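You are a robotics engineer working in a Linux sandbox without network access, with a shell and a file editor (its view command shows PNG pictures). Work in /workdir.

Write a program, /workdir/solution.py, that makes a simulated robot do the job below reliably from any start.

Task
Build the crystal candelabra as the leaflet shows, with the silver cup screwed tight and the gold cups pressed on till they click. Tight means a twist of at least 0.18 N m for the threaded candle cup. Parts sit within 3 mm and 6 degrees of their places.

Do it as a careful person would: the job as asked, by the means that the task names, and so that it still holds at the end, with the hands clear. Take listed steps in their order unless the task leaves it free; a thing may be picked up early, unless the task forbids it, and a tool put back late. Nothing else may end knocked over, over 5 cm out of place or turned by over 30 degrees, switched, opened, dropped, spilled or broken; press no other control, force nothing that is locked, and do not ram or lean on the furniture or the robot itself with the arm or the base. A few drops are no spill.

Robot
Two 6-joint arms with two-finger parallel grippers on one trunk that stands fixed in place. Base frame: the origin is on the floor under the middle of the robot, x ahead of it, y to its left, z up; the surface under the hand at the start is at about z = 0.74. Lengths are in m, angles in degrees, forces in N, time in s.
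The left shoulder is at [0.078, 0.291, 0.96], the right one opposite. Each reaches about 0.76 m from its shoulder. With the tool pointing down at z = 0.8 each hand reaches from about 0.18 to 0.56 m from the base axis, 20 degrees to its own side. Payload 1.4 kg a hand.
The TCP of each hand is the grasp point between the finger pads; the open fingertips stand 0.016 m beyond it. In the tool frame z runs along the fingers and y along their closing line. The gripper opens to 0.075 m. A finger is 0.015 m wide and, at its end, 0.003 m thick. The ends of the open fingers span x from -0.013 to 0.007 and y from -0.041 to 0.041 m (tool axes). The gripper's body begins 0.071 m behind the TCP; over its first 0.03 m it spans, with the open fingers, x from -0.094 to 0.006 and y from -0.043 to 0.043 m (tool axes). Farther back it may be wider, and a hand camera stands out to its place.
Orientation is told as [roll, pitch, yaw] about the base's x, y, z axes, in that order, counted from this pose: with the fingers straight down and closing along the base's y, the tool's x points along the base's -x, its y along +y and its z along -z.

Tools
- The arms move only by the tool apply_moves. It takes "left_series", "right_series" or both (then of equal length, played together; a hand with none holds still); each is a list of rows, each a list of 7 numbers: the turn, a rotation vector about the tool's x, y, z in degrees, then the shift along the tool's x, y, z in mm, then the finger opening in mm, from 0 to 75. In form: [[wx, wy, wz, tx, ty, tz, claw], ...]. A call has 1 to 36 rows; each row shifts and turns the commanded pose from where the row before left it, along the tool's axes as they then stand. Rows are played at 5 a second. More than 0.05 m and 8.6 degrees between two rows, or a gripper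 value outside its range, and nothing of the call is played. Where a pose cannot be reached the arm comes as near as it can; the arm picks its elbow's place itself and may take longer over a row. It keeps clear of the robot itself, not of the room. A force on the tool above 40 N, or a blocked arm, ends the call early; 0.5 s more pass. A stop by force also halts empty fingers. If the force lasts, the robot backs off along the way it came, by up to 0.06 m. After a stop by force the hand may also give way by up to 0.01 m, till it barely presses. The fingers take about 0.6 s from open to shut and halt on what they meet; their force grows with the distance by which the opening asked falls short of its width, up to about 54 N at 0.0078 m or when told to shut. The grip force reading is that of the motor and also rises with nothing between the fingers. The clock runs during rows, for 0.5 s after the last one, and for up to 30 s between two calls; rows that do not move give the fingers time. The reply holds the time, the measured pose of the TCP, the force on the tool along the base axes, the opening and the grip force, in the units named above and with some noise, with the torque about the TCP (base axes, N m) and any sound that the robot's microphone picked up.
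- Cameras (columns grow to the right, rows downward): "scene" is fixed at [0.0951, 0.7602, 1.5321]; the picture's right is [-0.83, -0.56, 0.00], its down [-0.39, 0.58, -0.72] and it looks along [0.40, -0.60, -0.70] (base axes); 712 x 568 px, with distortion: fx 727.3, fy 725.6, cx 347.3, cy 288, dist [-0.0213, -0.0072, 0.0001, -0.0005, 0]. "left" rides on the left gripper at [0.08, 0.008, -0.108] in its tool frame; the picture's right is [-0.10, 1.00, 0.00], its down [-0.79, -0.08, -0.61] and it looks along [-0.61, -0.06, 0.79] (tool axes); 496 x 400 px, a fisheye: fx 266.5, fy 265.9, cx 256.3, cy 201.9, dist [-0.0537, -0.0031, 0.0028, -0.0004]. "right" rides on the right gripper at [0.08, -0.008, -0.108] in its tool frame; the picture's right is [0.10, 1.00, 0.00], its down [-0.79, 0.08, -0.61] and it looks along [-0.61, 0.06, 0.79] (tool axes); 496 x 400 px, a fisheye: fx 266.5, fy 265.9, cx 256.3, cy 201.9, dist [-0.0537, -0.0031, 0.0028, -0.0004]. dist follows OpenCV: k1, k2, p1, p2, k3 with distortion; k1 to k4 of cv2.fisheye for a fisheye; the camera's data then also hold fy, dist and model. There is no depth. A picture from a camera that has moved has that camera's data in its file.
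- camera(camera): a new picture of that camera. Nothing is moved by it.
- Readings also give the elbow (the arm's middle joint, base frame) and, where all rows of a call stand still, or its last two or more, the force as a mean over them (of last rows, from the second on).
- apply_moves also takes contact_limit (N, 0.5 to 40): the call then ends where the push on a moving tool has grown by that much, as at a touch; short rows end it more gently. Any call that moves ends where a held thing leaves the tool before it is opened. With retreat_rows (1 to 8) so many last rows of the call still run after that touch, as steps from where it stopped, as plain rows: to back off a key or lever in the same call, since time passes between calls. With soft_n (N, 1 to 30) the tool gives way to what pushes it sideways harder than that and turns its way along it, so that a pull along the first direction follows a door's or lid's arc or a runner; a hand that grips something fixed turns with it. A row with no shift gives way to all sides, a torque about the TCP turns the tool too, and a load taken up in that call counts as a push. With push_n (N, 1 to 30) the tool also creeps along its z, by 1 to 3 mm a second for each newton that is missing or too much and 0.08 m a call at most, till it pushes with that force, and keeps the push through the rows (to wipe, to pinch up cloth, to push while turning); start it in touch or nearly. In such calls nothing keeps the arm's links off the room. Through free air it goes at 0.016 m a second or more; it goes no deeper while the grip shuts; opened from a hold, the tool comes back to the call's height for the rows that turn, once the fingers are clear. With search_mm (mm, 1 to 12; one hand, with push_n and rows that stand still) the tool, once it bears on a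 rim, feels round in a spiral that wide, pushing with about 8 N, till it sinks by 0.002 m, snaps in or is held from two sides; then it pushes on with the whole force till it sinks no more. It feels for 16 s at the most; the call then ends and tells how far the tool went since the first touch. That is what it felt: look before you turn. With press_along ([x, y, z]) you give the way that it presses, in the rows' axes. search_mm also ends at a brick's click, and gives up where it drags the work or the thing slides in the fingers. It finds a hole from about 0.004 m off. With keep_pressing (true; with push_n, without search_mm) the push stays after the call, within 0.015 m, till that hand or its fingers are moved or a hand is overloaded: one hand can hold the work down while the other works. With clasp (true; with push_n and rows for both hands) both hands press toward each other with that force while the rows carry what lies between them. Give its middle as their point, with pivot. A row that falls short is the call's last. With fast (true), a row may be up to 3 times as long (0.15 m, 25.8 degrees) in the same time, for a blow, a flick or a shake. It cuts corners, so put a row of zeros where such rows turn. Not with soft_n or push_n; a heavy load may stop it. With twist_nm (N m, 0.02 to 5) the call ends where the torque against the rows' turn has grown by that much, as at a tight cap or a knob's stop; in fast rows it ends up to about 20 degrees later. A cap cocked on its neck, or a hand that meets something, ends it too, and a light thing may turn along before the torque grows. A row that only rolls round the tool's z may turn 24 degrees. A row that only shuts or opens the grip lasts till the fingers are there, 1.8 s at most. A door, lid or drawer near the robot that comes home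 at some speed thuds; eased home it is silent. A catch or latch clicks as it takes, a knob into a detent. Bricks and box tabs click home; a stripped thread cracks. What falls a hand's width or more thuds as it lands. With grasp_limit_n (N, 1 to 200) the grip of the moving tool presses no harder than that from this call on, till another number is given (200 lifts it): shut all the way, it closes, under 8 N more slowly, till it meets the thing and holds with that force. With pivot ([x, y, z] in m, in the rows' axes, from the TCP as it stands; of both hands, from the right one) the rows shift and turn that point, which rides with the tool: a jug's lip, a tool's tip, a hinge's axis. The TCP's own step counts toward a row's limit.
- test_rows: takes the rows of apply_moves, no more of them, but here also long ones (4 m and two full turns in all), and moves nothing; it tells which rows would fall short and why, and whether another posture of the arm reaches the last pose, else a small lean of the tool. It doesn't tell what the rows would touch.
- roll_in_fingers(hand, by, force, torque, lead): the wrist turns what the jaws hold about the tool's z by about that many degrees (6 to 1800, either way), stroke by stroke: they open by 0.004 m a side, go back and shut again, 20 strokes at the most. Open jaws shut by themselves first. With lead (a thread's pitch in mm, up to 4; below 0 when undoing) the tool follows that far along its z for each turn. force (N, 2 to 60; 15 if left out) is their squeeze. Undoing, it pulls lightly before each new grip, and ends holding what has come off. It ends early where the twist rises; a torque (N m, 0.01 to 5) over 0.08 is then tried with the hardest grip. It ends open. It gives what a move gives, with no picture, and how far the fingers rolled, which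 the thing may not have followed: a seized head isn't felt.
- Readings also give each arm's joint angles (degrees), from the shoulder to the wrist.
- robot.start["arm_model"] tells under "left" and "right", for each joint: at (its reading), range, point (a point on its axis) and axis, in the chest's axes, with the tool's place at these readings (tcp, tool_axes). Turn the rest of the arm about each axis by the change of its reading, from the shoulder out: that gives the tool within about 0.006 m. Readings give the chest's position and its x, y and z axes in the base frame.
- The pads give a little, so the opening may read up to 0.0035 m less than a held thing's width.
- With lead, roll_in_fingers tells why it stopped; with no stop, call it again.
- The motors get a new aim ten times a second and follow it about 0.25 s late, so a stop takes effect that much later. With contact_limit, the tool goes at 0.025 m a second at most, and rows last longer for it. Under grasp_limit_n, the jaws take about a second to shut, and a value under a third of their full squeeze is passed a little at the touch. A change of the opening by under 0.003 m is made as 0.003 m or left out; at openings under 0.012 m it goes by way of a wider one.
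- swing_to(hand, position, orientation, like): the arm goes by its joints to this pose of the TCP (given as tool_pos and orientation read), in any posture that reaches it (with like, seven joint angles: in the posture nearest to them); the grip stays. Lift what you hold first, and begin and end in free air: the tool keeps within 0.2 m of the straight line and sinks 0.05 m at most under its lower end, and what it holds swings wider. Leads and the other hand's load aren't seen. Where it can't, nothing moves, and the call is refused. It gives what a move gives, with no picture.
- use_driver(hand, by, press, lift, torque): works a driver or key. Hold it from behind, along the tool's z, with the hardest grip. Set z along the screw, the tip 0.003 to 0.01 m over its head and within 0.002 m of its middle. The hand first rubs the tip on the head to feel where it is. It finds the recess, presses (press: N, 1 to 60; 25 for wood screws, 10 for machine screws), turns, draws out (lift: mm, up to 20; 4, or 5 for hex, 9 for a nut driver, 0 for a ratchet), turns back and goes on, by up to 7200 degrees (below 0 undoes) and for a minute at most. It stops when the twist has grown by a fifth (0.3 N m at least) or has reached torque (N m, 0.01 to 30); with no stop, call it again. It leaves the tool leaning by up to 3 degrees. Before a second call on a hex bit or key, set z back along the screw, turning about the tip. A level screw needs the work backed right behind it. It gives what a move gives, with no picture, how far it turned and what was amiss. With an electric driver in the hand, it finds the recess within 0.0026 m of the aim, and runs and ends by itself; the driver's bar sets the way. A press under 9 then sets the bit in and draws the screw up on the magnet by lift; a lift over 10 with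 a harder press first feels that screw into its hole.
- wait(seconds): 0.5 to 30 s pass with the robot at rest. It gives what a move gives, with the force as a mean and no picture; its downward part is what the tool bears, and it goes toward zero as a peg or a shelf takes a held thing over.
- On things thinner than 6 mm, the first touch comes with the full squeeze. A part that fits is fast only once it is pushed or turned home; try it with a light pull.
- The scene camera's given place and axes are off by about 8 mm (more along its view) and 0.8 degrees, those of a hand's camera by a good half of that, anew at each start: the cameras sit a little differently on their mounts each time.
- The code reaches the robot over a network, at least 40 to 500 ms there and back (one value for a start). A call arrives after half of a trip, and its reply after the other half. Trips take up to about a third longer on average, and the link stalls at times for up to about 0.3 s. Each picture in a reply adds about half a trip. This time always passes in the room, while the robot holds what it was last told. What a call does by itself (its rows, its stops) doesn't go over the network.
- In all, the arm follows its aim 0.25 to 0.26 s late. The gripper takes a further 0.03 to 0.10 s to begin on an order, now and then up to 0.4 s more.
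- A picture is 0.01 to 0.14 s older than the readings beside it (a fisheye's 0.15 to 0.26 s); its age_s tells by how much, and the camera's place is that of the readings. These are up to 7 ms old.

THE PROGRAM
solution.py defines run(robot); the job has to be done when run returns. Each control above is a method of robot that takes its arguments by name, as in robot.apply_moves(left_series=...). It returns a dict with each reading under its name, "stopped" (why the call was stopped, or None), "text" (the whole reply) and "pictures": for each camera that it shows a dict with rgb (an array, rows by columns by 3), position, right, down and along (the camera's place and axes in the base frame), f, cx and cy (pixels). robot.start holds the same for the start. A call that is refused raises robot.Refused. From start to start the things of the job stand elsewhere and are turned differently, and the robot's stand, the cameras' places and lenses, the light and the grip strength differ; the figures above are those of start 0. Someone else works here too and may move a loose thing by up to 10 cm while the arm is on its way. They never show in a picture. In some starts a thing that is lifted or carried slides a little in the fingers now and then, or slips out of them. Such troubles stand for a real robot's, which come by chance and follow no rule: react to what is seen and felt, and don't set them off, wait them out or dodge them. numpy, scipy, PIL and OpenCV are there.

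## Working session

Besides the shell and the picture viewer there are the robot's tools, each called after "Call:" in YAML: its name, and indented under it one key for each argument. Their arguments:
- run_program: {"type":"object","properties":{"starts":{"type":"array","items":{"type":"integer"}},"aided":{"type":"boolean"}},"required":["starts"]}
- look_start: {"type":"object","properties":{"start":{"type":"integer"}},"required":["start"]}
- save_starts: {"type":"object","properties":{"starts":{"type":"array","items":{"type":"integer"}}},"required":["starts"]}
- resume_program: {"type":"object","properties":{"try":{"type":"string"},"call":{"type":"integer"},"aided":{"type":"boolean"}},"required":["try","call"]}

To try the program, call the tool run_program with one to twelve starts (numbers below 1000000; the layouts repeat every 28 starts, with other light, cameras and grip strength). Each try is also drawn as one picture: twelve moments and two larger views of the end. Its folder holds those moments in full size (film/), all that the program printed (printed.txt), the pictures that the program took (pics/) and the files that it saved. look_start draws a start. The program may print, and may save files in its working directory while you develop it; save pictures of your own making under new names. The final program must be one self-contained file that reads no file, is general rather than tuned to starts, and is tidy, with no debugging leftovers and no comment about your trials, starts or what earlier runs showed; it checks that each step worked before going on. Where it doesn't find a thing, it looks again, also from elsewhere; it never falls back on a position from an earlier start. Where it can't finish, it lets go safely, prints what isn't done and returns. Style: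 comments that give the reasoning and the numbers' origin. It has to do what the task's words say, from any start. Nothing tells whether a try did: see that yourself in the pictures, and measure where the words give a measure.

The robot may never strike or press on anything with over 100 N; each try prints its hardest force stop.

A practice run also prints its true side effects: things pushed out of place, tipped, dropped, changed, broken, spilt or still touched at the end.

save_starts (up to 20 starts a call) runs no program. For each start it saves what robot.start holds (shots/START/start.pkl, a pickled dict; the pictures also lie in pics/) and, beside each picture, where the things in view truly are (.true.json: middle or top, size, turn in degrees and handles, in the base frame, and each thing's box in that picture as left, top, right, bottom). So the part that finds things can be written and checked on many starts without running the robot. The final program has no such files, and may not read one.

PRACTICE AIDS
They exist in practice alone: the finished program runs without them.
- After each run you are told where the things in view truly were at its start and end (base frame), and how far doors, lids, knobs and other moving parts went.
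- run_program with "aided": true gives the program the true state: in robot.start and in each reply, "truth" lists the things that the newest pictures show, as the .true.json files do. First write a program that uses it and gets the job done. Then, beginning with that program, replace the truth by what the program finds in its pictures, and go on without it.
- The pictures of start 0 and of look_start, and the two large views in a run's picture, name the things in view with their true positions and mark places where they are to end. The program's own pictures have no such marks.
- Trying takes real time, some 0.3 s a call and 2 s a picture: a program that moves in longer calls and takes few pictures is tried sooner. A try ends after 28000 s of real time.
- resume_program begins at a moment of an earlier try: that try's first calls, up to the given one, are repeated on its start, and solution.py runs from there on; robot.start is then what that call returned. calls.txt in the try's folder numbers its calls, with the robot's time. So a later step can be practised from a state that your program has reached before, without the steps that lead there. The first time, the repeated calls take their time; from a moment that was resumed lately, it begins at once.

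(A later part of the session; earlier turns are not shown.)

```bash
cd /workdir; cat src/50_motion.py src/55_grips.py
```

```text
# ======================================================================================
# Keeping clear of things, and moving an arm
# ======================================================================================

JOINT_LEVERS = np.array([0.5, 0.5, 0.45, 0.25, 0.2, 0.14])  # about how far the hand is from each axis
WIDE_OPEN = 75 * MM
SHORT_OF_REACH = "held back by its reach"


class Obstacles:
    """Surface dots to keep clear of, sorted into cells so that most can be ruled out at once."""

    def __init__(self, dots):
        dots = np.concatenate([[(0, 0, -1.0)], *dots])
        cells = np.floor(dots / (16 * MM)) @ [1, 1e3, 1e6]
        _, index, self.counts = np.unique(cells, return_inverse=True, return_counts=True)
        self.dots, self.firsts = dots[np.argsort(index)], np.cumsum(self.counts) - self.counts
        low, high = np.minimum.reduceat(self.dots, self.firsts), np.maximum.reduceat(self.dots, self.firsts)
        self.centres, self.radii = (low + high) / 2, norm(high - low) / 2

    def gap(self, body, within):
        """The body's distance from the dots at each of its poses, told only up to `within`."""
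        poses = body.pose[...]
        gaps, middles, reach = np.full(len(poses.p), within), poses @ body.shape.middle, body.shape.radius + within
        beyond = np.maximum(middles.min(0, initial=9) - self.centres, self.centres - middles.max(0, initial=-9)).max(1)
        cells = np.nonzero(beyond < self.radii + reach)[0]
        pose, cell = np.nonzero(cdist(middles, self.centres[cells]) < self.radii[cells] + reach)
        cell = cells[cell]
        rough = body.shape.distance(poses[pose].local(self.centres[cell]))
        np.minimum.at(gaps, pose, rough + self.radii[cell])
        near = (rough - self.radii[cell] < gaps[pose]) & (gaps[pose] > 0)
        pose, cell = pose[near], cell[near]
        counts = self.counts[cell]
        dot = np.repeat(self.firsts[cell] - np.cumsum(counts) + counts, counts) + np.arange(counts.sum())
        pose = np.repeat(pose, counts)
        np.minimum.at(gaps, pose, body.shape.distance(poses[pose].local(self.dots[dot])))
        return gaps


def height(body):
    """How far the body's lowest point is above the table."""
    return body.pose.p[..., 2] + (body.pose.R[..., 2, :] @ body.shape.hull.T).min(-1) - TABLE


def off_trunk(body):
    """How far a body is from where the controller would hold it off the robot itself.

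    It keeps about 0.025 m from a bench (x up to 0.153, z up to 0.855), from the arms' stands on that
    (0.054 m round each first axis, z up to 1.005) and from the mast between them (0.03 m round x = -0.05).
    """
    corners = body.pose.p[..., None, :] + body.shape.corners @ body.pose.R.swapaxes(-1, -2)
    x, y, z = np.moveaxis(corners, -1, 0)
    bench = np.hypot(np.maximum(x - 0.153, 0), np.maximum(z - 0.855, 0))
    stand = np.hypot(np.maximum(from_shoulder(corners) - 0.054, 0), np.maximum(z - 1.005, 0))
    return np.minimum.reduce([bench, stand, np.hypot(x + 0.05, y) - 0.03]).min(-1) - 0.022


def ways_out(tool):
    """Directions in which an open hand may leave what stands between its fingers."""
    level = unit(tool.axis * [1, 1, 0] - 0.01 * tool.R[:, 0])
    return unit(np.array([-tool.axis, UP - tool.axis, UP, -level, 0.3 * UP - level]))


def joint_line(a, b, step):
    """Postures from a (left out) to b, so that no part of the arm moves much more than a step between two."""
    count = max(1, math.ceil(norm((b - a) * JOINT_LEVERS) / step))
    return a + (b - a) * (np.arange(1, count + 1) / count)[:, None]


class Arm:
    """One arm in true coordinates, with the part that it holds."""

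    def __init__(self, rig, hand):
        self.rig, self.hand, self.model = rig, hand, ArmModel(hand)
        self.aim, self.claw = self.read, WIDE_OPEN
        # The part in the fingers, its pose in the tool frame, the grip that was meant, and the gap that it gave.
        self.held = self.in_hand = self.grip = self.width = None
        self.load = NO_LOAD  # what the command makes up for
        self.shunned = np.zeros((0, 6))  # postures in which the present step has failed
        self.nudge = np.zeros(6)  # the turn and shift by which its camera is known to be off, until it moves

    @property
    def other(self):
        return self.rig.arms[OTHER[self.hand]]

    def reading(self, name):
        return np.asarray(self.rig.reading[f"{self.hand}_{name}"], float)

    @property
    def read(self):
        """The tool's pose as the motors tell it."""
        roll, pitch, yaw = self.reading("orientation") * DEG
        return Pose(about(2, yaw) @ about(1, pitch) @ about(0, roll) @ np.diag([-1.0, 1, -1]), self.reading("tool_pos"))

    @property
    def q(self):
        """The true joint angles."""
        read = inverse(self.model.stated, self.read)
        return self.model.true_joints(read, self.model.torque(read, self.load))

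    @property
    def tool(self):
        return forward(self.model.base, self.q)

    @property
    def gap(self):
        return float(self.reading("finger_gap"))

    def joints(self, tool):
        return inverse(self.model.base, tool)

    def bodies(self, q=None, gap=None, cargo=None):
        """Fingers, palm, camera, links and any cargo (a body in the tool frame), now or at the given postures."""
        q = self.q if q is None else q
        origins, axes = link_frames(self.model.base, q)
        links = [Body(shape, Pose(axes[..., k, :, :], origins[..., k, :])) for k, shape in LINK_SHAPES.items()]
        gap = gap if gap is not None else self.gap if self.held else self.claw
        tool = forward(self.model.base, q)
        return gripper(self.hand, tool, gap) + links + ([Body(cargo.shape, tool @ cargo.pose)] if cargo else [])

    def clearance(self, q, obstacles, gap=None, cargo=None, within=0.03, table=True):
        """For each posture, how far the arm and its cargo are from table, trunk and obstacles."""
        bodies = self.bodies(q, gap, cargo)
        clear = np.minimum.reduce([height(body) for body in bodies if table] + [np.full(len(q), within)]
                                  + [off_trunk(body) for body in bodies[:4] + bodies[6:]])
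        for body in bodies:
            live = np.nonzero(clear > 0)[0]
            clear[live] = np.minimum(clear[live], obstacles.gap(Body(body.shape, body.pose[live]), within))
        return clear

    @property
    def cargo(self):
        return self.held and Body(self.held.shape, self.in_hand)

    def has_room(self, q, obstacles, margin):
        """Whether the arm can take all of these postures, and keeps a margin from things in them."""
        q = q.reshape(-1, 6)
        return self.model.slack(q).min() > 1 * DEG and self.clearance(q, obstacles, cargo=self.cargo).min() > margin

    def route(self, goal, obstacles, margin=18 * MM):
        """A free way to a posture: straight if it can be, else over a roadmap whose legs are checked on demand."""
        if self.model.slack(goal) < -0.5 * DEG:
            raise NoWay(f"out of reach of the {self.hand} arm")
        ends = np.array([self.q, goal])
        room = self.clearance(ends, obstacles, cargo=self.cargo)
        room -= 0.3 * np.abs(room)

        def free(q):
            # Near an end that is itself close to something, the margin is only built up gradually.
            need = (room + cdist(q * JOINT_LEVERS, ends * JOINT_LEVERS) ** 2 / 1.5).min(1)
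            return self.clearance(q, obstacles, cargo=self.cargo, within=margin) >= np.minimum(need, margin)

        nodes, random = ends, np.random.default_rng(0)
        blocked, known = {}, set()
        for spread in (0, 0.15, 0.3, 0.6):
            if spread:  # more postures, scattered round the straight way and rather above it
                more = ends[0] + (ends[1] - ends[0]) * random.uniform(-0.1, 1.1, (150, 1)).clip(0, 1)
                more += random.normal(0, spread, more.shape) - np.array([0, 1, 0.5, -1, 0, 0]) * spread
                # The way out of a tight place is mostly straight back or up.
                for tool in (forward(self.model.base, end) for end in ends if len(nodes) == 2):
                    out = ways_out(tool)[:, None] * np.array([0.03, 0.06, 0.11])[:, None]
                    more = np.r_[self.joints(tool.shifted(np.r_[out.reshape(-1, 3), out[:, 2] + 0.1 * UP])), more]
                more = more[self.model.slack(more) > 1 * DEG]
                nodes = np.r_[nodes, more[free(more)][:80]]
            cost, hands = cdist(nodes * JOINT_LEVERS, nodes * JOINT_LEVERS) + 0.05, forward(self.model.base, nodes).p
            legs, news = hands - hands[:, None], list(blocked.items())
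            for _ in range(80):
                # Legs that take the hand past a place where another leg was blocked are tried later.
                for (i, k), place in news:
                    share = np.clip((legs * (place - hands)[:, None]).sum(2) / (norm(legs) ** 2 + 1e-9), 0, 1)
                    cost += 0.08 * np.exp(-(norm((hands - place)[:, None] + share[..., None] * legs) / 0.04) ** 2)
                    cost[i, k] = cost[k, i] = np.inf
                before, path = dijkstra(cost, indices=1, return_predecessors=True)[1], [0]
                if before[0] < 0:
                    break
                while path[-1] != 1:
                    path.append(before[path[-1]])
                for leg in zip(path, path[1:]):
                    if leg not in known:
                        line = joint_line(nodes[leg[0]], nodes[leg[1]], 12 * MM)
                        if len(hits := line[~free(line)]):
                            news = [(leg, forward(self.model.base, hits[len(hits) // 2]).p)]
                            blocked.update(news)
                            break
                    known.add(leg)
                else:
                    return nodes[path]
        if margin > 5 * MM:  # the calibrated arm is good to some 3 mm
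            return self.route(goal, obstacles, 0.45 * margin)
        raise NoWay(f"no free way for the {self.hand} arm")

    def rows(self, aims):
        """Rows that take the commanded pose through these poses."""
        claw = float(np.clip(self.claw, 0, WIDE_OPEN) / MM)
        return [[*np.r_[rotvec(last.R.T @ aim.R) / DEG, last.local(aim.p) / MM].tolist(), claw]
                for last, aim in zip([self.aim] + aims, aims)]

    def play(self, aims, **options):
        """Command these poses in turn; returns why the move ended early, if it did."""
        steps, self.nudge = [], np.zeros(6)
        for last, aim in zip([self.aim] + aims, aims):
            move = aim.minus(last)
            count = 1 + int(max(norm(move[:3]) / (8.5 * DEG), norm(move[3:]) / (49 * MM)))  # the most for one row
            steps += [last.plus(move * k / count) for k in range(1, count)] + [aim]
        for some in (steps[first:first + 36] for first in range(0, len(steps), 36)):  # a call takes 36 rows
            stopped = self.rig.call("apply_moves", **{f"{self.hand}_series": self.rows(some)}, **options)
            text = self.rig.reading["text"]
            stopped = stopped or (SHORT_OF_REACH if "out of reach" in text else None)
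            self.aim = self.command(self.q, self.load) if stopped else some[-1]
            if stopped and self.held:
                self.rig.call("wait", seconds=1)  # if the part is gone, the fingers shut meanwhile
            self.rig.check_hands()
            if stopped or "leant on" in text:
                return stopped or "leaning on something"
        return None

    def command(self, q, load):
        """What to ask of the soft joints so that they come to rest at q under this load."""
        lead = load_torque(self.model.base, q, load) / STIFFNESS
        return forward(self.model.stated, self.model.read_joints(q, load) - lead)

    @property
    def lag(self):
        """How far the tool trails its command for other reasons than its load: friction, or a touch."""
        return self.aim.minus(self.command(self.q, self.load))

    def follow(self, nodes):
        """Travel through these postures, at some two thirds of what a row may do."""
        # The commanded pose is only known by adding up rows; on average it has no lag.
        self.aim = self.aim.plus(-0.3 * self.lag)
        legs = [joint_line(a, b, 2 * MM) for a, b in zip(nodes, nodes[1:])]
        corners = np.cumsum([len(leg) for leg in legs]) - 1
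        dense, aims, last = self.command(np.concatenate(legs), self.load), [], self.aim
        for k in range(corners[-1] + 1):
            move = dense[k].minus(last)
            if k in corners or norm(move[:3]) > 7 * DEG or norm(move[3:]) > 35 * MM:
                aims.append(last := dense[k])
        if stopped := self.play(aims + [last]):
            raise Blocked(f"the {self.hand} arm was {stopped}")

    def line(self, start, goal, step=10 * MM):
        """Postures on the straight line from one tool pose (left out) to another."""
        move = goal.minus(start)
        count = max(1, math.ceil(norm(move[3:]) / step), math.ceil(norm(move[:3]) / (5 * DEG)))
        return self.joints(start.plus(move * (np.arange(1, count + 1) / count)[:, None]))

    def glide(self, goal, step=10 * MM, load=None):
        """Move the tool straight to a pose, keeping its present lag; a new load is taken up first."""
        lag, load, aims = self.lag, self.load if load is None else load, []
        ramp = int(norm(load[:3] - self.load[:3]) / 3)  # 3 N a row
        for k in range(ramp):
            force = self.load[:3] + (load[:3] - self.load[:3]) * (k + 1) / (ramp + 1)
            aims.append(self.command(self.q, np.r_[force, load[3:]]).plus(lag))
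        q = self.line(self.tool, goal, step)
        if self.model.slack(q).min() < -1 * DEG:
            raise Trouble(f"out of reach of the {self.hand} arm")
        line, self.load = self.command(q, load).plus(lag), load
        if (stopped := self.play(aims + [line[k] for k in [*range(len(q)), -1]])) not in (None, SHORT_OF_REACH):
            raise Blocked(f"the {self.hand} arm was {stopped}")

    def come_to(self, goal, step, within, tries):
        """Move the tool straight to a pose, and work off what friction leaves of that."""
        for _ in range(tries):
            self.glide(goal, step)
            # Friction alone makes the tool trail its command by up to 5 mm at the end of the arm's reach.
            if min(short := norm(goal.p - self.tool.p), norm(self.lag[3:])) > 6 * MM:
                raise Blocked(f"the {self.hand} hand is held back by {short / MM:.0f} mm")
            if short < within:
                break

    def approach(self, goal, way, step=10 * MM):
        """Bring the open hand onto a thing from this offset, with a halt halfway; if it meets anything it goes back."""
        start = self.tool
        try:
            self.come_to(goal.shifted(way / 2), step, 0, 1)
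            self.come_to(goal, step, 1.2 * MM, 4)
        except Blocked:
            self.relax()
            self.glide(start)
            raise

    def weight(self, share=1.0):
        """The load of the part in the fingers."""
        weight, middle = WEIGHTS[self.held.shape]
        return np.r_[-UP * weight * share, self.in_hand @ (UP * middle * MM)]

    def relax(self):
        """Stop pressing on whatever the hand touches."""
        self.play([self.command(self.q, self.load)])

    def set_claw(self, opening, **options):
        self.claw = opening
        return self.play([self.aim], **options)



# ======================================================================================
# Choosing grips. Costs are in no unit: up to about 1 is comfortable, 3 is just possible.
# ======================================================================================

SPINS = np.arange(36) * 10 * DEG
# Spots on the pad (x, z in the tool frame, mm) that may bear on a part, and what each costs: the
# nearer to the fingertips, the less pad there is round it.
PAD_SPOTS = (((-2, 1), 0.0), ((0, 6), 0.1), ((1, 9.5), 0.3), ((3, 11.5), 0.6), ((3, 13), 1.2))
# Where each part can be gripped: place (mm), width there (mm), heading of the fingers' plane, and
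# whether the part can be put into its seat that way.
HOLDS = {
    FOOT: [((0, 0, 138), 7, 0, True)],
    LARGE_BALL: [((0, 0, 17), 41, 0, True)],
    SMALL_BALL: [((0, 0, 15), 35, 0, True)],
    RING: [((0, 0, 8), 27.5, 0, True)],
    DISH: [((0, 0, 8.5), 53.6, 0, True)],
    CANDLE: [((0, 0, 66), 20.4, 0, True), ((0, 0, 42), 20.4, 0, True)],
    DROP: [((0, 0, 52.5), 16, 0, True), ((0, 0, 27), 8.4, 0, False)],
    GOLD_CUP: [((0, 0, 25), 29, 0, True), ((0, 0, 4), 18, 0, False)],
    SILVER_CUP: [((0, 0, 31), 29, 0, True), ((0, 0, 7), 18, 0, False)],
    CROSS_ARM: [((0, -32, 8), 11, 90, True), ((0, -32, 8), 11, -90, True),
                ((-32, 0, 8), 11, 0, False), ((-32, 0, 8), 11, 180, False)]}
# Where a part can be pinched just to move it about: from and to which height (mm), its width there (mm),
# and how far from square to its axis the fingers may close (degrees).
PINCHES = {DROP: [(52, 53, 16, 35), (18, 40, 8.4, 50), (27, 36, 8.4, 80)], LARGE_BALL: [(16, 22, 41, 40)],
           SMALL_BALL: [(14, 19, 35, 40)], RING: [(6, 9, 27.5, 15)], DISH: [(7, 9, 53.6, 8)],
           CANDLE: [(30, 75, 20.4, 25)], GOLD_CUP: [(18, 30, 29, 40)], SILVER_CUP: [(24, 36, 29, 40)]}
FLOOR = 1.2 * MM  # how near to the table the open fingertips may be planned

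# A way to hold a part: the tool's pose in the part's frame, the place that is gripped and its width, the spot of
# the pads that bears on it, and a cost. The pitch is 0 with the fingers pointing down the part's axis and grows
# as they lean forward. `seats` tells whether the part can be seated that way, `square` whether it is no mere pinch.
Grip = collections.namedtuple("Grip", "tool place width spot cost pitch seats square")
Grip.__hash__, Grip.__eq__ = object.__hash__, object.__eq__
# A grip at one place: the tool's pose there, the offset from which the hand comes, how far the fingers are
# open, and how much higher than that pose it has to begin for the open fingers to clear the table.
Reach = collections.namedtuple("Reach", "cost arm part grip tool way opening lift")


def square_grip(hold, pitch, spot, cost):
    """The grip on one of a part's holds with this pitch (degrees) and spot of the pads (mm)."""
    place, width, heading, seats = hold
    R, place, spot = attitude(heading * DEG, pitch * DEG), np.array(place) * MM, np.array([spot[0], 0, spot[1]]) * MM
    return Grip(Pose(R, place - R @ spot), place, width * MM, spot, cost, pitch, seats, True)


@functools.cache
def grips_of(shape):
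    """The grips in which the fingers close on the intended place and the part stays off the palm."""
    def fits(grip):
        gaps = [body.distance(shape.dots).min() for body in gripper("left", grip.tool, grip.width + 2 * MM)]
        return min(gaps[:2]) > 0 and min(gaps[2:]) > 4 * MM

    grips = (square_grip(hold, pitch, *spot)
             for hold in HOLDS[shape] for pitch in range(-180, 180, 6) for spot in PAD_SPOTS)
    return list(filter(fits, grips))


def strain(arm, q, spare=0.0):
    """A cost for postures near the end of an arm's range; inf when out of reach, or with less than this to spare."""
    slack = arm.model.slack(q) - spare
    return np.where(slack > 2 * DEG, np.maximum(1 - slack / (14 * DEG), 0) ** 2 * 1.5, np.inf)


def crowding(clear, least=1.5 * MM):
    """A cost for passing close to things."""
    return np.where(clear > least, np.maximum(1 - clear / (9 * MM), 0) ** 2 * 2, np.inf)


def finger_height(tools, opening):
    return np.minimum(*[height(finger) for finger in gripper("left", tools, opening)[:2]])


def confinement(arm, tool, opening, obstacles):
    """A cost for a tool pose in a pocket, such as under the cross arm, by the narrows on the best way out."""
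    if arm.clearance(arm.joints(tool)[None], obstacles, opening, within=20 * MM, table=False)[0] > 18 * MM:
        return 0.0
    q = arm.joints(tool.shifted(ways_out(tool)[:, None] * np.array([15, 30, 45, 60, 85, 110])[:, None] * MM))
    ok, clear = arm.model.slack(q) > 1 * DEG, np.zeros(q.shape[:2])
    clear[ok] = arm.clearance(q[ok], obstacles, opening, within=20 * MM, table=False)
    return min(2 * crowding(np.minimum.accumulate(clear, 1)[clear > 18 * MM].max(initial=0) - 4 * MM), 4)


def ranked(arm, tools, cost, opening, obstacles, kind=None, band=0.0, putting=False):
    """Add to the costs of tool poses what it takes an arm to get there and away.

    Gives (cost, index, offset to come from) for the best pose of each kind, as far as it is within `band`
    of the best of all, cheapest first. Checking for room is slow, so it is done for promising poses only.
    """
    q, kind = arm.joints(tools), np.zeros(len(cost), int) if kind is None else kind
    # The wrist should be turned no further than need be, above all where the work is fine.
    # There it also has to be able to right a part that sits a few degrees off in the fingers.
    cost = cost + strain(arm, q, 2 * DEG * putting) + (0.4 if putting else 0.15) * np.nan_to_num(q[:, 4:] ** 2).sum(1)
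    cost += 3 * np.exp(-(cdist(np.nan_to_num(q) * JOINT_LEVERS, arm.shunned * JOINT_LEVERS) / 0.1) ** 2).sum(1)
    todo, best, found = np.nonzero(np.isfinite(cost))[0], np.full(kind.max(initial=0) + 1, np.inf), {}
    over = [height(body) for body in gripper(arm.hand, tools[todo], opening[todo])]
    cost[todo] += crowding(over[2]) + crowding(over[3] - 2 * MM)
    cost[todo[np.minimum(*over[:2]) < 0.99 * FLOOR]] = np.inf
    todo, batch = todo[np.argsort(cost[todo])], 60
    while len(todo := todo[cost[todo] < np.minimum(best[kind[todo]], best.min() + band)]):
        some, todo, batch = todo[:batch], todo[batch:], min(2 * batch, 1000)
        cost[some] += crowding(arm.clearance(q[some], obstacles, opening[some], within=9 * MM, table=False))
        some = some[cost[some] < np.minimum(best[kind[some]], best.min() + band)]
        back = -tools.axis[some, None]
        up = np.broadcast_to(UP, back.shape)
        ways = 30 * MM * up if putting else 40 * MM * unit(np.concatenate([up + back, up, back], 1))
        path = arm.joints(tools[some, None, None].shifted(ways[:, :, None] * np.array([0.25, 0.6, 1])[:, None]))
        trip = strain(arm, path)
        ok = np.isfinite(trip)
        gaps = np.broadcast_to(opening[some, None, None], ok.shape)[ok]
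        trip[ok] += crowding(arm.clearance(path[ok], obstacles, gaps, within=9 * MM, table=False))
        trip = trip.max(2) + 0.05 * np.arange(ways.shape[1])
        totals, ways = cost[some] + 0.5 * trip.min(1), ways[np.arange(len(some)), trip.argmin(1)]
        for i in np.argsort(totals):
            k, total = some[i], totals[i]
            if not putting and total < min(best[kind[k]], best.min() + band):
                total += confinement(arm, tools[k].shifted(ways[i]), opening[k], obstacles)
            if total < best[kind[k]]:
                best[kind[k]], found[kind[k]] = total, (total, k, ways[i])
    return sorted(entry for entry in found.values() if entry[0] <= best.min() + band)


def spins_for(part, grips):
    """The turns about a part's own axis at which each grip is worth trying (turns x grips)."""
    if abs(part.pose.axis[2]) > 0.98:
        return SPINS[::18, None] if part.shape is CROSS_ARM else SPINS[:, None]
    # On a part that lies, the fingers close level at just two turns.
    up, across = part.pose.R[2], np.array([grip.tool.R[:, 1] for grip in grips])
    middle = math.atan2(up[1], up[0]) - np.arctan2(across[:, 1], across[:, 0])
    return np.array([middle + (side * 90 + bank) * DEG for side in (1, -1) for bank in (0, -10, 10, -20, 20)])


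def reaches(arm, part, costs, obstacles, band=0.0, putting=False):
    """How an arm can grip a part where it is or is to be put, cheapest first; `costs` has the grips to try."""
    grips = list(costs)
    if not grips:
        return []
    spins, kind = (a.ravel() for a in np.broadcast_arrays(spins_for(part, grips), np.arange(len(grips))))
    tools = part.pose @ spun(spins) @ Pose.stack([grip.tool for grip in grips])[kind]
    cost = np.array(list(costs.values()))[kind] + 3 * np.abs(tools.R[:, 2, 1])  # the fingers should close level
    opening = np.minimum(np.array([grip.width for grip in grips])[kind] + (10 if putting else 15) * MM, WIDE_OPEN)
    return [Reach(total, arm, part, grips[kind[k]], tools[k], way, opening[k], 0.0)
            for total, k, way in ranked(arm, tools, cost, opening, obstacles, kind, band, putting)]


def pinch(arm, part, obstacles, random):
    """The best of many random pinches, for a part that lies too far or too near to something for a square grip.

    The fingers may close aslant to the part, which then turns between them, and on a slope; the lower
    fingertip then sweeps the table while the hand comes down.
    """
    rows, best, chosen = np.array(PINCHES[part.shape], float), None, None
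    ahead = math.atan2(*(part.middle - arm.model.base.p)[1::-1])
    for round_ in range(18):
        if round_ % 3 and chosen is not None:  # two rounds in three stay near the best so far
            scatter = random.normal(0, 0.03, (10000, 8)) * random.uniform(0.2, 1.5, (10000, 1))
            numbers = (chosen + scatter).clip(0, 0.999)
        elif best and (best.cost < 3.5 or round_ > 9):
            break
        else:
            numbers = random.random((200000, 8))
        row, along, heading, lean, roll, inward, across, spare = numbers.T
        low, high, width, most = (rows[(row * len(rows)).astype(int)] * [MM, MM, MM, DEG]).T
        heading = (heading - 0.5) * 240 * DEG
        R = attitude(ahead + heading, lean * 68 * DEG, heading + (roll - 0.5) * 280 * DEG)
        slant, slope = np.abs(np.arcsin(R[:, :, 1] @ part.pose.axis)), np.abs(np.arcsin(R[:, 2, 1]))
        # The spot lies 2 to 12 mm in from the pad's end, and the pad widens from 9 mm there at 45 degrees.
        inward, spare = (2 + 10 * inward**2) * MM, (7 + 11 * spare) * MM
        across = 2 * MM + across * (4 * MM + inward)
        depth = np.minimum.reduce([inward, across, (9 * MM + inward - across) * 0.7])
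        spot, place = np.c_[7 * MM - across, 0 * across, 16 * MM - inward], UP * (low + (high - low) * along)[:, None]
        tools = Pose(R, part.pose @ place - apply(R, spot))
        live = np.nonzero((slant < most) & (slope < 40 * DEG) & np.isfinite(arm.joints(tools)).all(1))[0]
        live = live[finger_height(tools[live], width[live] - 1 * MM) > 0.5 * MM]
        # A slender part that lies aslant between the pads, which are some 12 mm wide there, needs more room.
        opening = (width + spare + 12 * MM * np.sin(slant)) / np.cos(slant) if part.shape is DROP else width + spare
        opening = np.minimum(opening[live], WIDE_OPEN)
        lift = np.maximum(FLOOR - finger_height(tools[live], opening), 0)
        # The very end of the pads squeezes a stout part out more easily than a slender one.
        shallow = np.where(width > 10 * MM, 4.5, 3) * MM / depth
        cost = ((slant / (45 * DEG)) ** 2 + (slope / (30 * DEG)) ** 2 + shallow**2 + (8 * MM / spare) ** 2)[live]
        cost += (lift / (9 * MM)) ** 2
        cost[cost > (best.cost if best else np.inf)] = np.inf
        for total, i, way in ranked(arm, tools[live].shifted(UP * lift[:, None]), cost, opening, obstacles):
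            if not best or total < best.cost:
                k = live[i]
                grip = Grip(part.pose.inv() @ tools[k], place[k], width[k], spot[k], cost[i], None, False, False)
                best, chosen = Reach(total, arm, part, grip, tools[k], way, opening[i], lift[i]), numbers[k]
        if not best and len(live):
            # Far out, the hand has to lean to reach the part, but not so much that its camera meets the table.
            camera = height(Body(CAMERA[arm.hand], tools[live]))
            chosen = numbers[live[np.argmax(np.minimum(camera / MM, arm.model.slack(arm.joints(tools[live])) / DEG))]]
    return best


def cheapest(options):
    """The option whose first entry, its cost, is least; None if there is none."""
    return min(filter(None, options), key=lambda option: option[0], default=None)
```

```bash
cd /workdir; cat src/62_survey.py src/47_chart.py
```

```text
# ======================================================================================
# Taking stock of the table, and looking again for what is missed
# ======================================================================================

# Postures of the left arm (degrees; the right one mirrors them) from which its camera covers its half
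# of the table. They were picked to tell as much as can be about the arm's errors, with the hand above
# z = 0.95 (the rod ends at 0.91) and short of the leaflet.
SURVEY = np.array([(-9, -10, 25, 68, 3, -22), (-34, 19, -6, 78, 33, -92), (-30, 33, -30, 72, 14, -106),
                   (8, 49, -48, 67, -1, -110), (-25, 5, 16, 79, -25, -101), (-40, 5, 25, 10, 15, -60),
                   (29, 28, -20, 77, 3, -39), (-4, 22, -10, 78, 0, -26), (-19, 18, -7, 62, 3, 20),
                   (-27, 30, -25, 77, -1, 37), (-45, 12, 5, 30, -5, 10), (-7, 17, 4, 78, 24, 65),
                   (2, 27, -20, 78, 0, 60), (-29, 51, -52, 48, -2, 110), (1, 42, -38, 56, -1, 110),
                   (33, 28, -22, 70, -23, 89), (37, 7, 10, 65, -36, 77), (41, -33, 41, 59, -23, 46),
                   (30, -15, 45, 10, -45, 50)]) * DEG
# What lies on the table, large things first; the tilts (degrees) in which each is laid out, and those in which it
# can also come to rest after a fall. They follow from the sections.
LARGE = {FOOT: 1, CROSS_ARM: 1, EMPTY_BLOCK: 1, CANDLE_BLOCK: 1}
SMALL = {SMALL_BALL: 1, LARGE_BALL: 2, DISH: 3, DROP: 4, RING: 1, GOLD_CUP: 2, SILVER_CUP: 1}
LAID_OUT = {shape: (0,) for shape in COLOURS} | {DROP: (84.5,), GOLD_CUP: (90,), SILVER_CUP: (90, 74), CANDLE: (90,)}
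FALLEN = {DISH: (180,), SMALL_BALL: (81, 47), LARGE_BALL: (75, 43), RING: (90,), GOLD_CUP: (67, 0, 180),
          SILVER_CUP: (0, 180), CANDLE: (0,)}
RESTS = {shape: tilts + FALLEN.get(shape, ()) for shape, tilts in LAID_OUT.items()}
# A find's merit is the score of its fit (less if under 300 pixels of edge show), with some credit for its colours.
# The right thing gets 0.2 to 0.8, a wrong one seldom over 0.15; a likely find is only accepted from close by.
SURE, LIKELY = 0.22, 0.14
BEARERS = (FOOT, EMPTY_BLOCK, CANDLE_BLOCK)  # what a small part may fall onto, or hide behind
LOOKALIKE = {RING: GOLD_CUP, GOLD_CUP: RING}  # alike in colour and width; only the better fit tells them apart


def overlap(a, b):
    return norm(a.middle - b.middle) < 10 * MM or b.distance(a.dots()).min() < -2.5 * MM


def likeliest(doubts):
    """The three best of some spots with merits."""
    return [spot for _, spot in sorted(doubts, key=lambda doubt: -doubt[0])[:3]]


class Surveyor(Rig):
    """Finds things."""

    def __init__(self, robot):
        super().__init__(robot)
        self.barred = False  # the cells of a chart that lie under wide things other than the kit's

    def look_round(self):
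        """Pictures of the whole table."""
        pictures = []
        for arm in self.arms.values():
            self.park(arm.other)
            arm.claw = WIDE_OPEN
            for posture in SURVEY * np.where([1, 0, 0, 0, 1, 1], SIDE[arm.hand], 1):
                if not self.parts or arm.has_room(posture, self.obstacles(arm), 20 * MM):
                    self.travel(arm, posture)
                    pictures.append(self.picture(arm))
        self.park(arm)
        return pictures

    def look_at(self, spot):
        """Steep pictures of a spot on the table from three sides."""
        arm, pictures = self.arms["left" if spot[1] > 0 else "right"], []
        self.park(arm.other)
        for heading in np.array([-60, 180, 60]) * DEG:
            wish = unit(UP + 0.45 * flat(heading))
            self.face(arm, spot * [1, 1, 0] + UP * TABLE, lambda out: 12 * out @ wish, (0.21, 0.45))
            pictures.append(self.picture(arm))
        return pictures

    def confirm(self, part, pictures, edge=70):
        """Fit a resting part where it was: True if it is there, False if not, None if too few pixels of edge show."""
        family = self.family(part)
        others, close = self.others(*family), min(norm(picture.camera.p - part.middle) for picture in pictures) < 0.35
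        # A part that has been missed before and found again may just show badly from where the hand looks.
        least = max(0.45 * min(part.score, 0.45) * 0.75**part.misses, 0.11)
        guess = on_table(family, 3 * MM, 4 * DEG)
        search(guess, pictures, others, 800, 1.5)
        fit([guess], pictures, others)
        there = bool(guess.score > least) if guess.seen > edge * len(pictures) else None
        if not (there and close):  # from far away the place is told no better than it is known
            guess.set(0 * guess.state)
        return there

    def miss(self, part):
        """Count a part as lost because it does not show where it was."""
        part.home, part.misses = (part.pose, part.host), part.misses + 1
        self.lose(part)

    def mind_tall(self, pictures):
        """Miss the tall things that these pictures show to be gone; returns them."""
        tall = [part for part in self.parts if part.shape in TALL and not part.built]
        gone = [part for part in tall if self.confirm(part, pictures, 200) is False]
        for part in gone:
            self.miss(part)
        return gone

    def find(self, chart, rests, rise=0.0):
        """Put lost things where the chart shows them; returns the spots in doubt, with their merits.

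        `rests` maps the shapes to their tilts, and `rise` is how far the table's height may be off. All shapes
        compete for each spot, the best fit first. What is then still missing gets a second round on the rest.
        """
        finds, tried, doubts = [], set(), []
        for _ in range(2):
            wanted = collections.Counter(part.shape for part in self.lost)
            for shape in [shape for shape in rests if wanted[shape] or wanted[LOOKALIKE.get(shape)]]:
                seeds = [(*seed, tilt) for tilt in rests[shape] for seed in chart.seeds(shape, tilt, wanted[shape] + 4)]
                for strength, poses, tilt in seeds:
                    key = (shape, tilt, *np.round(poses[0] @ shape.middle, 2))
                    if key not in tried and strength > 0.5 * max(seed[0] for seed in seeds):
                        guess = try_poses(shape, poses, chart.pictures, self.parts, rise)
                        # A ball that lies aslant looks much like an upright one, and is much rarer.
                        merit = guess.score * min(guess.seen / 300, 1) * (1 if tilt in LAID_OUT[shape] else 0.85)
                        merit += 0.3 * (min(strength, 0.8) - 0.6)
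                        finds.append((merit, guess.score, guess.bodies[0]))
                        tried.add(key)
            taken, doubts = list(self.parts), []
            for merit, score, body in sorted(finds, key=lambda find: -find[0]):
                if any(overlap(body, other) for other in taken):
                    continue
                taken.append(body)
                close = all(norm(picture.camera.p - body.middle) < 0.34 for picture in chart.pictures)
                alike = [part for part in self.lost if part.shape is body.shape]
                for part in sorted(alike, key=lambda part: norm(part.middle - body.middle) if part.pose else 1)[:1]:
                    if merit > (LIKELY if close else SURE):
                        part.score = score
                        self.regain(part, body.pose)
                        chart.erase(body)
                    else:
                        doubts.append((merit, body.middle))
        return doubts

    def seek(self, pictures):
        """Look for all that is lost in these pictures, however it may lie; returns the spots in doubt."""
        chart = Chart(pictures, self.parts, self.barred)
        for part in self.parts:
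            chart.erase(part, 3 * MM)
        return likeliest(self.find(chart, RESTS))

    def seek_on(self, bearer, parts, pictures):
        """Look for lost parts on or against a large thing, where the chart is blind: by their edges, pose by pose."""
        ground = bearer.dots()[bearer.dots()[:, 2] < TABLE + 60 * MM]
        for part in parts:
            guesses = [Guess([Body(part.shape, pose)], freedom(np.array([4, 4, 2]) * MM, 3 * DEG, 6 * DEG))
                       for tilt in RESTS[part.shape] for pose in perches(part.shape, tilt, ground)]
            # The first round does not even ask what hides them, since there are thousands.
            guesses = sorted(guesses, key=lambda guess: -search(guess, pictures, [], 48, 2.0))[:200]
            guesses = sorted(guesses, key=lambda guess: -search(guess, pictures, self.parts, 400, 1.5))[:15]
            guesses = [Guess(guess.bodies, freedom(1.5 * MM, 2.5 * DEG, 3 * DEG)) for guess in guesses]
            for guess in guesses:
                search(guess, pictures, self.parts)
                fit([guess], pictures, self.parts)
            best = max(guesses, key=lambda guess: guess.score * min(guess.seen / 300, 1))
            if best.score * min(best.seen / 300, 1) > SURE:
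                part.score = best.score
                self.regain(part, best.bodies[0].pose)

    def look_near(self, spot):
        """See what has changed round a spot."""
        def check(borne):
            near = [part for part in self.parts if not part.built and norm((part.middle - spot)[:2]) < 0.12]
            for part in near:
                if bool(part.host) == borne and self.confirm(part, pictures) is False:
                    self.miss(part)

        pictures = self.look_at(spot)
        check(borne=False)
        self.seek(pictures)
        for part in [part for part in self.lost if part.home and norm((part.home[0].p - spot)[:2]) < 0.15]:
            self.try_home(part, pictures)
        check(borne=True)  # only now is it known where the candles' block stands

    def try_home(self, part, pictures):
        """See whether a lost part is just where it was last at rest."""
        (pose, host), last = part.home, part.pose
        taken = any(overlap(Body(part.shape, pose), other) for other in self.others(host))
        self.regain(part, pose, host)
        if not (there := not taken and self.confirm(part, pictures)):
            self.lose(part)
            part.pose, part.home = last, part.home if there is None else None

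    def restock(self, spots, thorough=True):
        """Find what is lost: round these spots, then all over the table, then where a small part may hide."""
        for spot in spots:
            if self.lost:
                self.look_near(spot)
        if self.lost and thorough:
            self.restock(self.seek(self.look_round()) + self.nooks(), False)
            for bearer in [part for part in self.parts if part.shape in BEARERS]:
                if small := [part for part in self.lost if part.shape in PINCHES]:
                    self.seek_on(bearer, small, self.look_at(bearer.middle))

    def nooks(self):
        """Spots beside the large things, behind which a small one may hide."""
        return [part.pose @ (end * part.shape.hull.max(0) * [1.2, 0, 0])
                for part in self.parts if part.shape in BEARERS for end in (1, -1)]

    def level(self, pictures):
        """Turn and lift the arms' frame so that the things found stand on a level table at its stated height."""
        parts = [part for part in self.parts if not part.host]
        if not parts:
            raise Trouble("nothing of the kit is to be seen")
        places, heights = np.array([part.middle for part in parts]), np.array([height(part) for part in parts])
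        middle = places.mean(0)
        slopes = np.c_[places[:, 1] - middle[1], middle[0] - places[:, 0], np.ones(len(parts))]
        *tilt, lift = np.linalg.solve(slopes.T @ slopes + np.diag([0.003, 0.003, 0]), -slopes.T @ heights)
        move = placed(0 * UP).turned(turn(np.r_[tilt, 0]), middle).shifted(UP * lift)
        for arm in self.arms.values():
            base = move @ arm.model.base
            arm.model.set(np.r_[arm.model.errors[:18], rotvec(base.R), base.p - arm.model.stated.p])
        for picture in pictures:
            picture.camera, picture.tool = move @ picture.camera, move @ picture.tool
            picture.others = [Body(body.shape, move @ body.pose) for body in picture.others]
        for part in self.parts:
            part.pose = part.pose.shifted(move @ part.middle - part.middle)

    def take_stock(self, pictures):
        """Find the kit, and what else is in the way; returns the spots in doubt."""
        self.lost = [Part(shape) for shape, count in {**LARGE, **SMALL}.items() for _ in range(count)]
        block = next(part for part in self.lost if part.shape is CANDLE_BLOCK)
        block.riders = [(Part(CANDLE, host=block), placed(hole * MM)) for hole in CANDLE_HOLES]
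        doubts = []
        for shapes, rise in ((LARGE, 4 * MM), (SMALL, 1.5 * MM)):
            doubts += self.find(Chart(pictures, self.parts), {shape: LAID_OUT[shape] for shape in shapes}, rise)
            self.level(pictures)
        for part in self.parts:
            part.pose = part.pose.shifted(UP * (CANDLE_HOLES[0, 2] * MM * bool(part.host) - height(part)))
            guess, others = on_table([part], 1.5 * MM, 2 * DEG), self.others(part)
            fit([guess], best_views(part, pictures, others, 8), others)
            part.score = guess.score
        chart = Chart(pictures, self.parts)
        for part in self.parts:
            chart.erase(part)
        self.clutter, self.barred = chart.clutter(), chart.wide()
        return likeliest(doubts)

    def survey(self):
        """Calibrate both arms on pictures of the whole table and find the kit in them; returns spots to look at."""
        self.parts, self.lost = [], []
        # Until the table has been seen, anything may stand on it as high as the rod, or as the leaflet at the back.
        across = np.arange(-0.75, 0.75, 0.015)
        self.clutter = np.r_[grid(np.arange(0.2, 0.71, 0.015), across, [0.915]).reshape(-1, 3),
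                             grid([0.70], across, np.arange(0.93, 1.1, 0.015)).reshape(-1, 3)]
        pictures, calibration = self.look_round(), Calibration({hand: arm.model for hand, arm in self.arms.items()})
        for picture in pictures:
            calibration.add(picture)
        calibration.solve()
        doubts = self.take_stock(pictures)
        # The chart goes by the majority of the pictures, so what has been moved of late shows only in the last ones.
        return [part.middle for part in self.mind_tall(pictures[-8:])] + doubts + self.nooks()

# ======================================================================================
# Finding things on the table
# ======================================================================================

MAT_EDGE = 0.27  # the grey mat begins somewhat nearer than this; before it the table is bare wood
OBLONG = (CROSS_ARM, EMPTY_BLOCK, CANDLE_BLOCK)
# The colours of things, the main one first, as `tints` gives them (red over green, green over blue).
GOLD, DULL_GOLD, WOOD, GREY = (0.25, 0.72), (0.18, 0.5), (0.31, 0.4), (0, 0)
COLOURS = {FOOT: [GOLD], CROSS_ARM: [GOLD, DULL_GOLD], RING: [DULL_GOLD, GOLD], GOLD_CUP: [DULL_GOLD, GOLD],
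           EMPTY_BLOCK: [WOOD], CANDLE_BLOCK: [WOOD], DISH: [GREY], LARGE_BALL: [GREY], SILVER_CUP: [(0.12, 0.03)],
           SMALL_BALL: [(0.44, -0.12)], DROP: [(0.28, -0.44), (0.12, -0.2), GOLD, DULL_GOLD], CANDLE: [(0.3, -0.05)]}


def disc(radius):
    return cv2.getStructuringElement(cv2.MORPH_ELLIPSE, (2 * radius + 1, 2 * radius + 1))


def tints(picture):
    """Per pixel: brightness, red over green, green over blue (logarithms) and edge strength, less those of the mat."""
    mix = np.array([[1 / 3, 1 / 3, 1 / 3], [1, -1, 0], [0, 1, -1]], np.float32)
    logs = np.log(cv2.GaussianBlur(picture.rgb.astype(np.float32), (0, 0), 0.7) + 8) @ mix.T
    slope = np.sqrt(sum((cv2.Scharr(logs, cv2.CV_32F, *d) ** 2).sum(2) for d in ((1, 0), (0, 1)))) / 32
    values = np.dstack([logs, cv2.GaussianBlur(slope, (0, 0), 1.5)])
    # Most of what lies in the arms' reach is bare mat.
    pixels = picture.project(grid(np.arange(0.25, 0.65, 0.01), np.arange(-0.55, 0.55, 0.01), [TABLE]))
    shown = sample(picture.free, pixels, cv2.INTER_NEAREST) > 0
    return values - np.median(sample(values, pixels[shown]) if shown.sum() > 50 else values[picture.free > 0], 0)


def oddness(values):
    """How little such tints look like the mat or a shadow on it: from 1 on, something is there.

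    Each bound lies just over what the mat's own grain and the soft edges of shadows give.
    """
    return np.maximum.reduce([values[..., 3] / 0.035, norm(values[..., 1:3]) / 0.07, values[..., 0] / 0.35])


def resting(shape, tilt, yaw):
    """The pose in which a shape rests on the table with its middle over the origin."""
    R = about(2, yaw) @ about(1, tilt)
    return Pose(R, np.r_[-(R @ shape.middle)[:2], TABLE - (shape.hull @ R[2]).min()])


def headings(shape, tilt):
    """The yaws at which a shape that rests with this tilt is worth trying."""
    return (np.arange(0, 180, 5) if shape in OBLONG else np.arange(0, 360, 20) if tilt % 180 else np.zeros(1)) * DEG


class Chart:
    """The table from above, as most of the pictures that look past the known bodies agree on it.

    Each cell holds the tints there and the slant of the lines of sight (x and y per height).
    `barred` marks cells that an earlier chart has shown to lie under some wide thing.
    """

    CELL, LEVEL = 2 * MM, TABLE + 8 * MM
    CELLS = grid(np.arange(0.14, 0.86, CELL), np.arange(-0.76, 0.76, CELL), [LEVEL])[:, :, 0]

    def __init__(self, pictures, known, barred=False):
        self.pictures, self.barred = pictures, barred
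        views = [self.view(picture, known) for picture in pictures]
        middle = np.maximum(sum(shown for shown, _ in views) - 1, 0) // 2
        self.values = np.zeros(middle.shape + (6,), np.float32)
        layers = np.empty((len(views),) + middle.shape, np.float16)
        for channel in range(6):  # one at a time, to spare memory
            layers.fill(np.nan)
            for layer, (shown, values) in zip(layers, views):
                layer[shown] = values[:, channel]
            layers.sort(0)
            self.values[..., channel] = np.nan_to_num(np.take_along_axis(layers, middle[None], 0)[0])

    def view(self, picture, known):
        """The cells that a picture shows, and its values for them."""
        way = picture.camera.p - self.CELLS
        shown = norm(way[..., :2]) < 1.4 * way[..., 2]  # flatter views smear a thing over the cells behind it
        pixels = picture.project(self.CELLS[shown])
        free = sample(picture.blank(picture.free.copy(), known + picture.others), pixels, cv2.INTER_NEAREST) > 0
        shown[shown] = free
        values = np.c_[sample(tints(picture), pixels[free]), way[shown][:, :2] / way[shown][:, 2:]]
        return shown, values.astype(np.float16)

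    def footprint(self, body):
        """The cells under a body that stands over the origin, on a square round it."""
        half = int(body.shape.radius / self.CELL) + 7
        mask = np.zeros((2 * half + 1, 2 * half + 1), np.uint8)
        for solid in body.shape.solids:
            dots = (body.pose @ solid.creases[0])[:, 1::-1] / self.CELL + half
            cv2.fillConvexPoly(mask, cv2.convexHull((dots * 4).astype(np.int32)), 1, shift=2)
        return mask

    def erase(self, body, margin=12 * MM):
        """Make the chart show bare mat where a known body is."""
        near = norm(self.CELLS - body.middle) < body.shape.radius + margin
        near[near] = body.distance(self.CELLS[near]) < margin
        self.values[near, :4] = 0

    def wide(self):
        """The cells of the mat under things wider than any small part (76 mm or more), such as the leaflet."""
        odd = (oddness(self.values) > 0.6) & (self.CELLS[..., 0] > MAT_EDGE)
        return self.barred | (cv2.dilate(cv2.erode(odd.astype(np.uint8), disc(19)), disc(21)) > 0)

    def seeds(self, shape, tilt, count):
        """The likeliest places of a shape that rests with this tilt: how likely, and the poses worth trying there."""
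        odd = np.clip(oddness(self.values), 0, 1)
        alike = [np.exp(-0.5 * (norm(self.values[..., 1:3] - colour) / 0.13) ** 2) * odd
                 for colour in np.float32(COLOURS[shape])]
        # Its main colour has to be near, and it is no piece of something much wider than itself.
        evidence = np.minimum(np.max(alike, 0), cv2.dilate(alike[0], disc(11)))
        if shape not in OBLONG and shape is not FOOT:
            evidence *= ~self.wide()
        bodies = [Body(shape, resting(shape, tilt * DEG, yaw)) for yaw in headings(shape, tilt)]
        maps, seeds = np.empty((len(bodies),) + odd.shape, np.float32), []
        for k, inside in enumerate(map(self.footprint, bodies)):
            beside = cv2.dilate(inside, disc(6)) - cv2.dilate(inside, disc(3))
            maps[k] = cv2.filter2D(evidence, -1, inside / inside.sum() - 0.8 * beside / beside.sum())
        # What stands higher than the chart's level shows too far from the cameras.
        places = self.CELLS[..., :2] + self.values[..., 4:] * (min(bodies[0].middle[2], TABLE + 30 * MM) - self.LEVEL)
        best = maps.max(0) * ((from_shoulder(places) < 0.79) & (places[..., 0] > 0.17))  # within the arms' reach
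        while len(seeds) < count and best.max() > 0.12:
            apart = norm(self.CELLS - self.CELLS[np.unravel_index(best.argmax(), best.shape)])
            near, at = maps[:, apart < 9 * MM], places[apart < 9 * MM]
            good = np.nonzero(near.max(1) >= (1 if shape in OBLONG else 0.75) * near.max())[0]
            seeds.append((best.max(), [bodies[k].pose.shifted(np.r_[at[near[k].argmax()], 0]) for k in good]))
            best[apart < max(28 * MM, 0.6 * shape.radius)] = 0
        return seeds

    def clutter(self):
        """Surface dots of whatever else stands on the mat, as high as no two pictures show the mat behind it."""
        odd = cv2.morphologyEx((oddness(self.values) > 1).astype(np.uint8), cv2.MORPH_OPEN, disc(3))
        odd = ndimage.binary_fill_holes(odd & (self.CELLS[..., 0] > MAT_EDGE))[::4, ::4]
        heights = np.arange(2, 320, 8) * MM
        points = (self.CELLS[::4, ::4] * [1, 1, 0])[:, :, None] + UP * (TABLE + heights[:, None])
        through = np.zeros((odd.sum(), len(heights)))
        for picture in self.pictures:
            bare = picture.blank(picture.free & (oddness(tints(picture)) < 0.6), picture.others)
            below = points[odd][..., 2] < picture.camera.p[2] - 0.03
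            through += below * sample(cv2.erode(bare, disc(1)), picture.project(points[odd]), cv2.INTER_NEAREST)
        solid = np.zeros(points.shape[:3], bool)
        solid[odd] = np.logical_and.accumulate(through < 2, 1)
        return points[solid & ~ndimage.binary_erosion(solid, border_value=1)]


def perches(shape, tilt, ground):
    """Poses, 12 mm apart, in which a shape may have come to lie on a surface (given as dots) or to lean against it."""
    def pixels(points):
        return (points - Chart.CELLS[0, 0])[..., 1::-1] / Chart.CELL

    def rise(R, places):
        """How high the shape's middle stays when it is let down at these places."""
        offsets = skin @ R.swapaxes(1, 2)
        return (sample(relief, pixels(places[:, None] + offsets)) - offsets[..., 2]).max(1)

    relief, skin = np.zeros(Chart.CELLS.shape[:2], np.float32), thin_out(shape.dots, 4 * MM) - shape.middle
    cells = np.clip(np.rint(pixels(ground)).astype(int)[:, ::-1], 0, np.array(relief.shape) - 1)
    np.maximum.at(relief, tuple(cells.T), ground[:, 2] - TABLE)
    relief = cv2.morphologyEx(relief, cv2.MORPH_CLOSE, disc(2))
    everywhere = Chart.CELLS[::6, ::6].reshape(-1, 3) * [1, 1, 0]
    near = everywhere[cKDTree(ground[:, :2]).query(everywhere[:, :2])[0] < shape.radius]
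    for yaw in headings(shape, tilt):
        R = np.tile(resting(shape, tilt * DEG, yaw).R, (len(near), 1, 1))
        off_table = rise(R, near) > rise(R[:1], -np.ones((1, 3))) + 1 * MM
        R, places = R[off_table], near[off_table]
        # It tips, in ever smaller steps, whichever way lowers its middle most.
        for step in (12, 12, 8, 5, 3):
            tips = turn(np.r_[np.zeros((1, 3)), flat(np.arange(0, 360, 45) * DEG) * step * DEG])
            R = tips[np.argmin([rise(tip @ R, places) for tip in tips], 0)] @ R
        yield from map(Pose, R, places + UP * (TABLE + rise(R, places)[:, None]) - R @ shape.middle)


def best_views(body, pictures, others, count):
    """The pictures that show most of a body."""
    dots = body.dots()[::max(1, len(body.shape.dots) // 24)]
    worth = []
    for picture in pictures:
        shown = dots[sample(picture.free, picture.project(dots), cv2.INTER_NEAREST) > 0]
        if len(shown):
            shown = shown[~hidden(shown + UP * 8 * MM, picture.camera.p, others + picture.others)]
        worth.append(len(shown) / norm(picture.camera.p - body.middle) ** 2)
    return [pictures[k] for k in np.argsort(worth)[::-1][:count] if worth[k] > 0]


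def on_table(bodies, shift, spin, rise=0.0):
    """A guess for a body that, with all that it bears, may have been shifted and turned on the table."""
    upright = bodies[0].shape not in OBLONG and abs(bodies[0].pose.axis[2]) > 0.99
    return Guess(bodies, freedom([shift, shift, rise], 0, 0 if upright else spin))


def try_poses(shape, poses, pictures, others, rise=0.0):
    """Fit a shape from the most promising of these poses; returns the best guess, with its score."""
    views = best_views(Body(shape, poses[0]), pictures, others, 8)
    shift, spin = (9 * MM, 3 * DEG) if shape in OBLONG else (5 * MM, 7 * DEG)
    guesses = [on_table([Body(shape, pose)], shift, spin, max(rise - 1.5 * MM, 0)) for pose in poses]
    if len(guesses) > 5:
        guesses = sorted(guesses, key=lambda guess: -search(guess, views[:5], others, 400, 1.5))[:5]
    for k, rough in enumerate(guesses):
        search(rough, views, others, 600, 1.5)
        guesses[k] = on_table(rough.bodies, 2 * MM, spin / 2, rise)
        search(guesses[k], views, others, 600)
        fit([guesses[k]], views, others)
    return max(guesses, key=lambda guess: guess.score)
```

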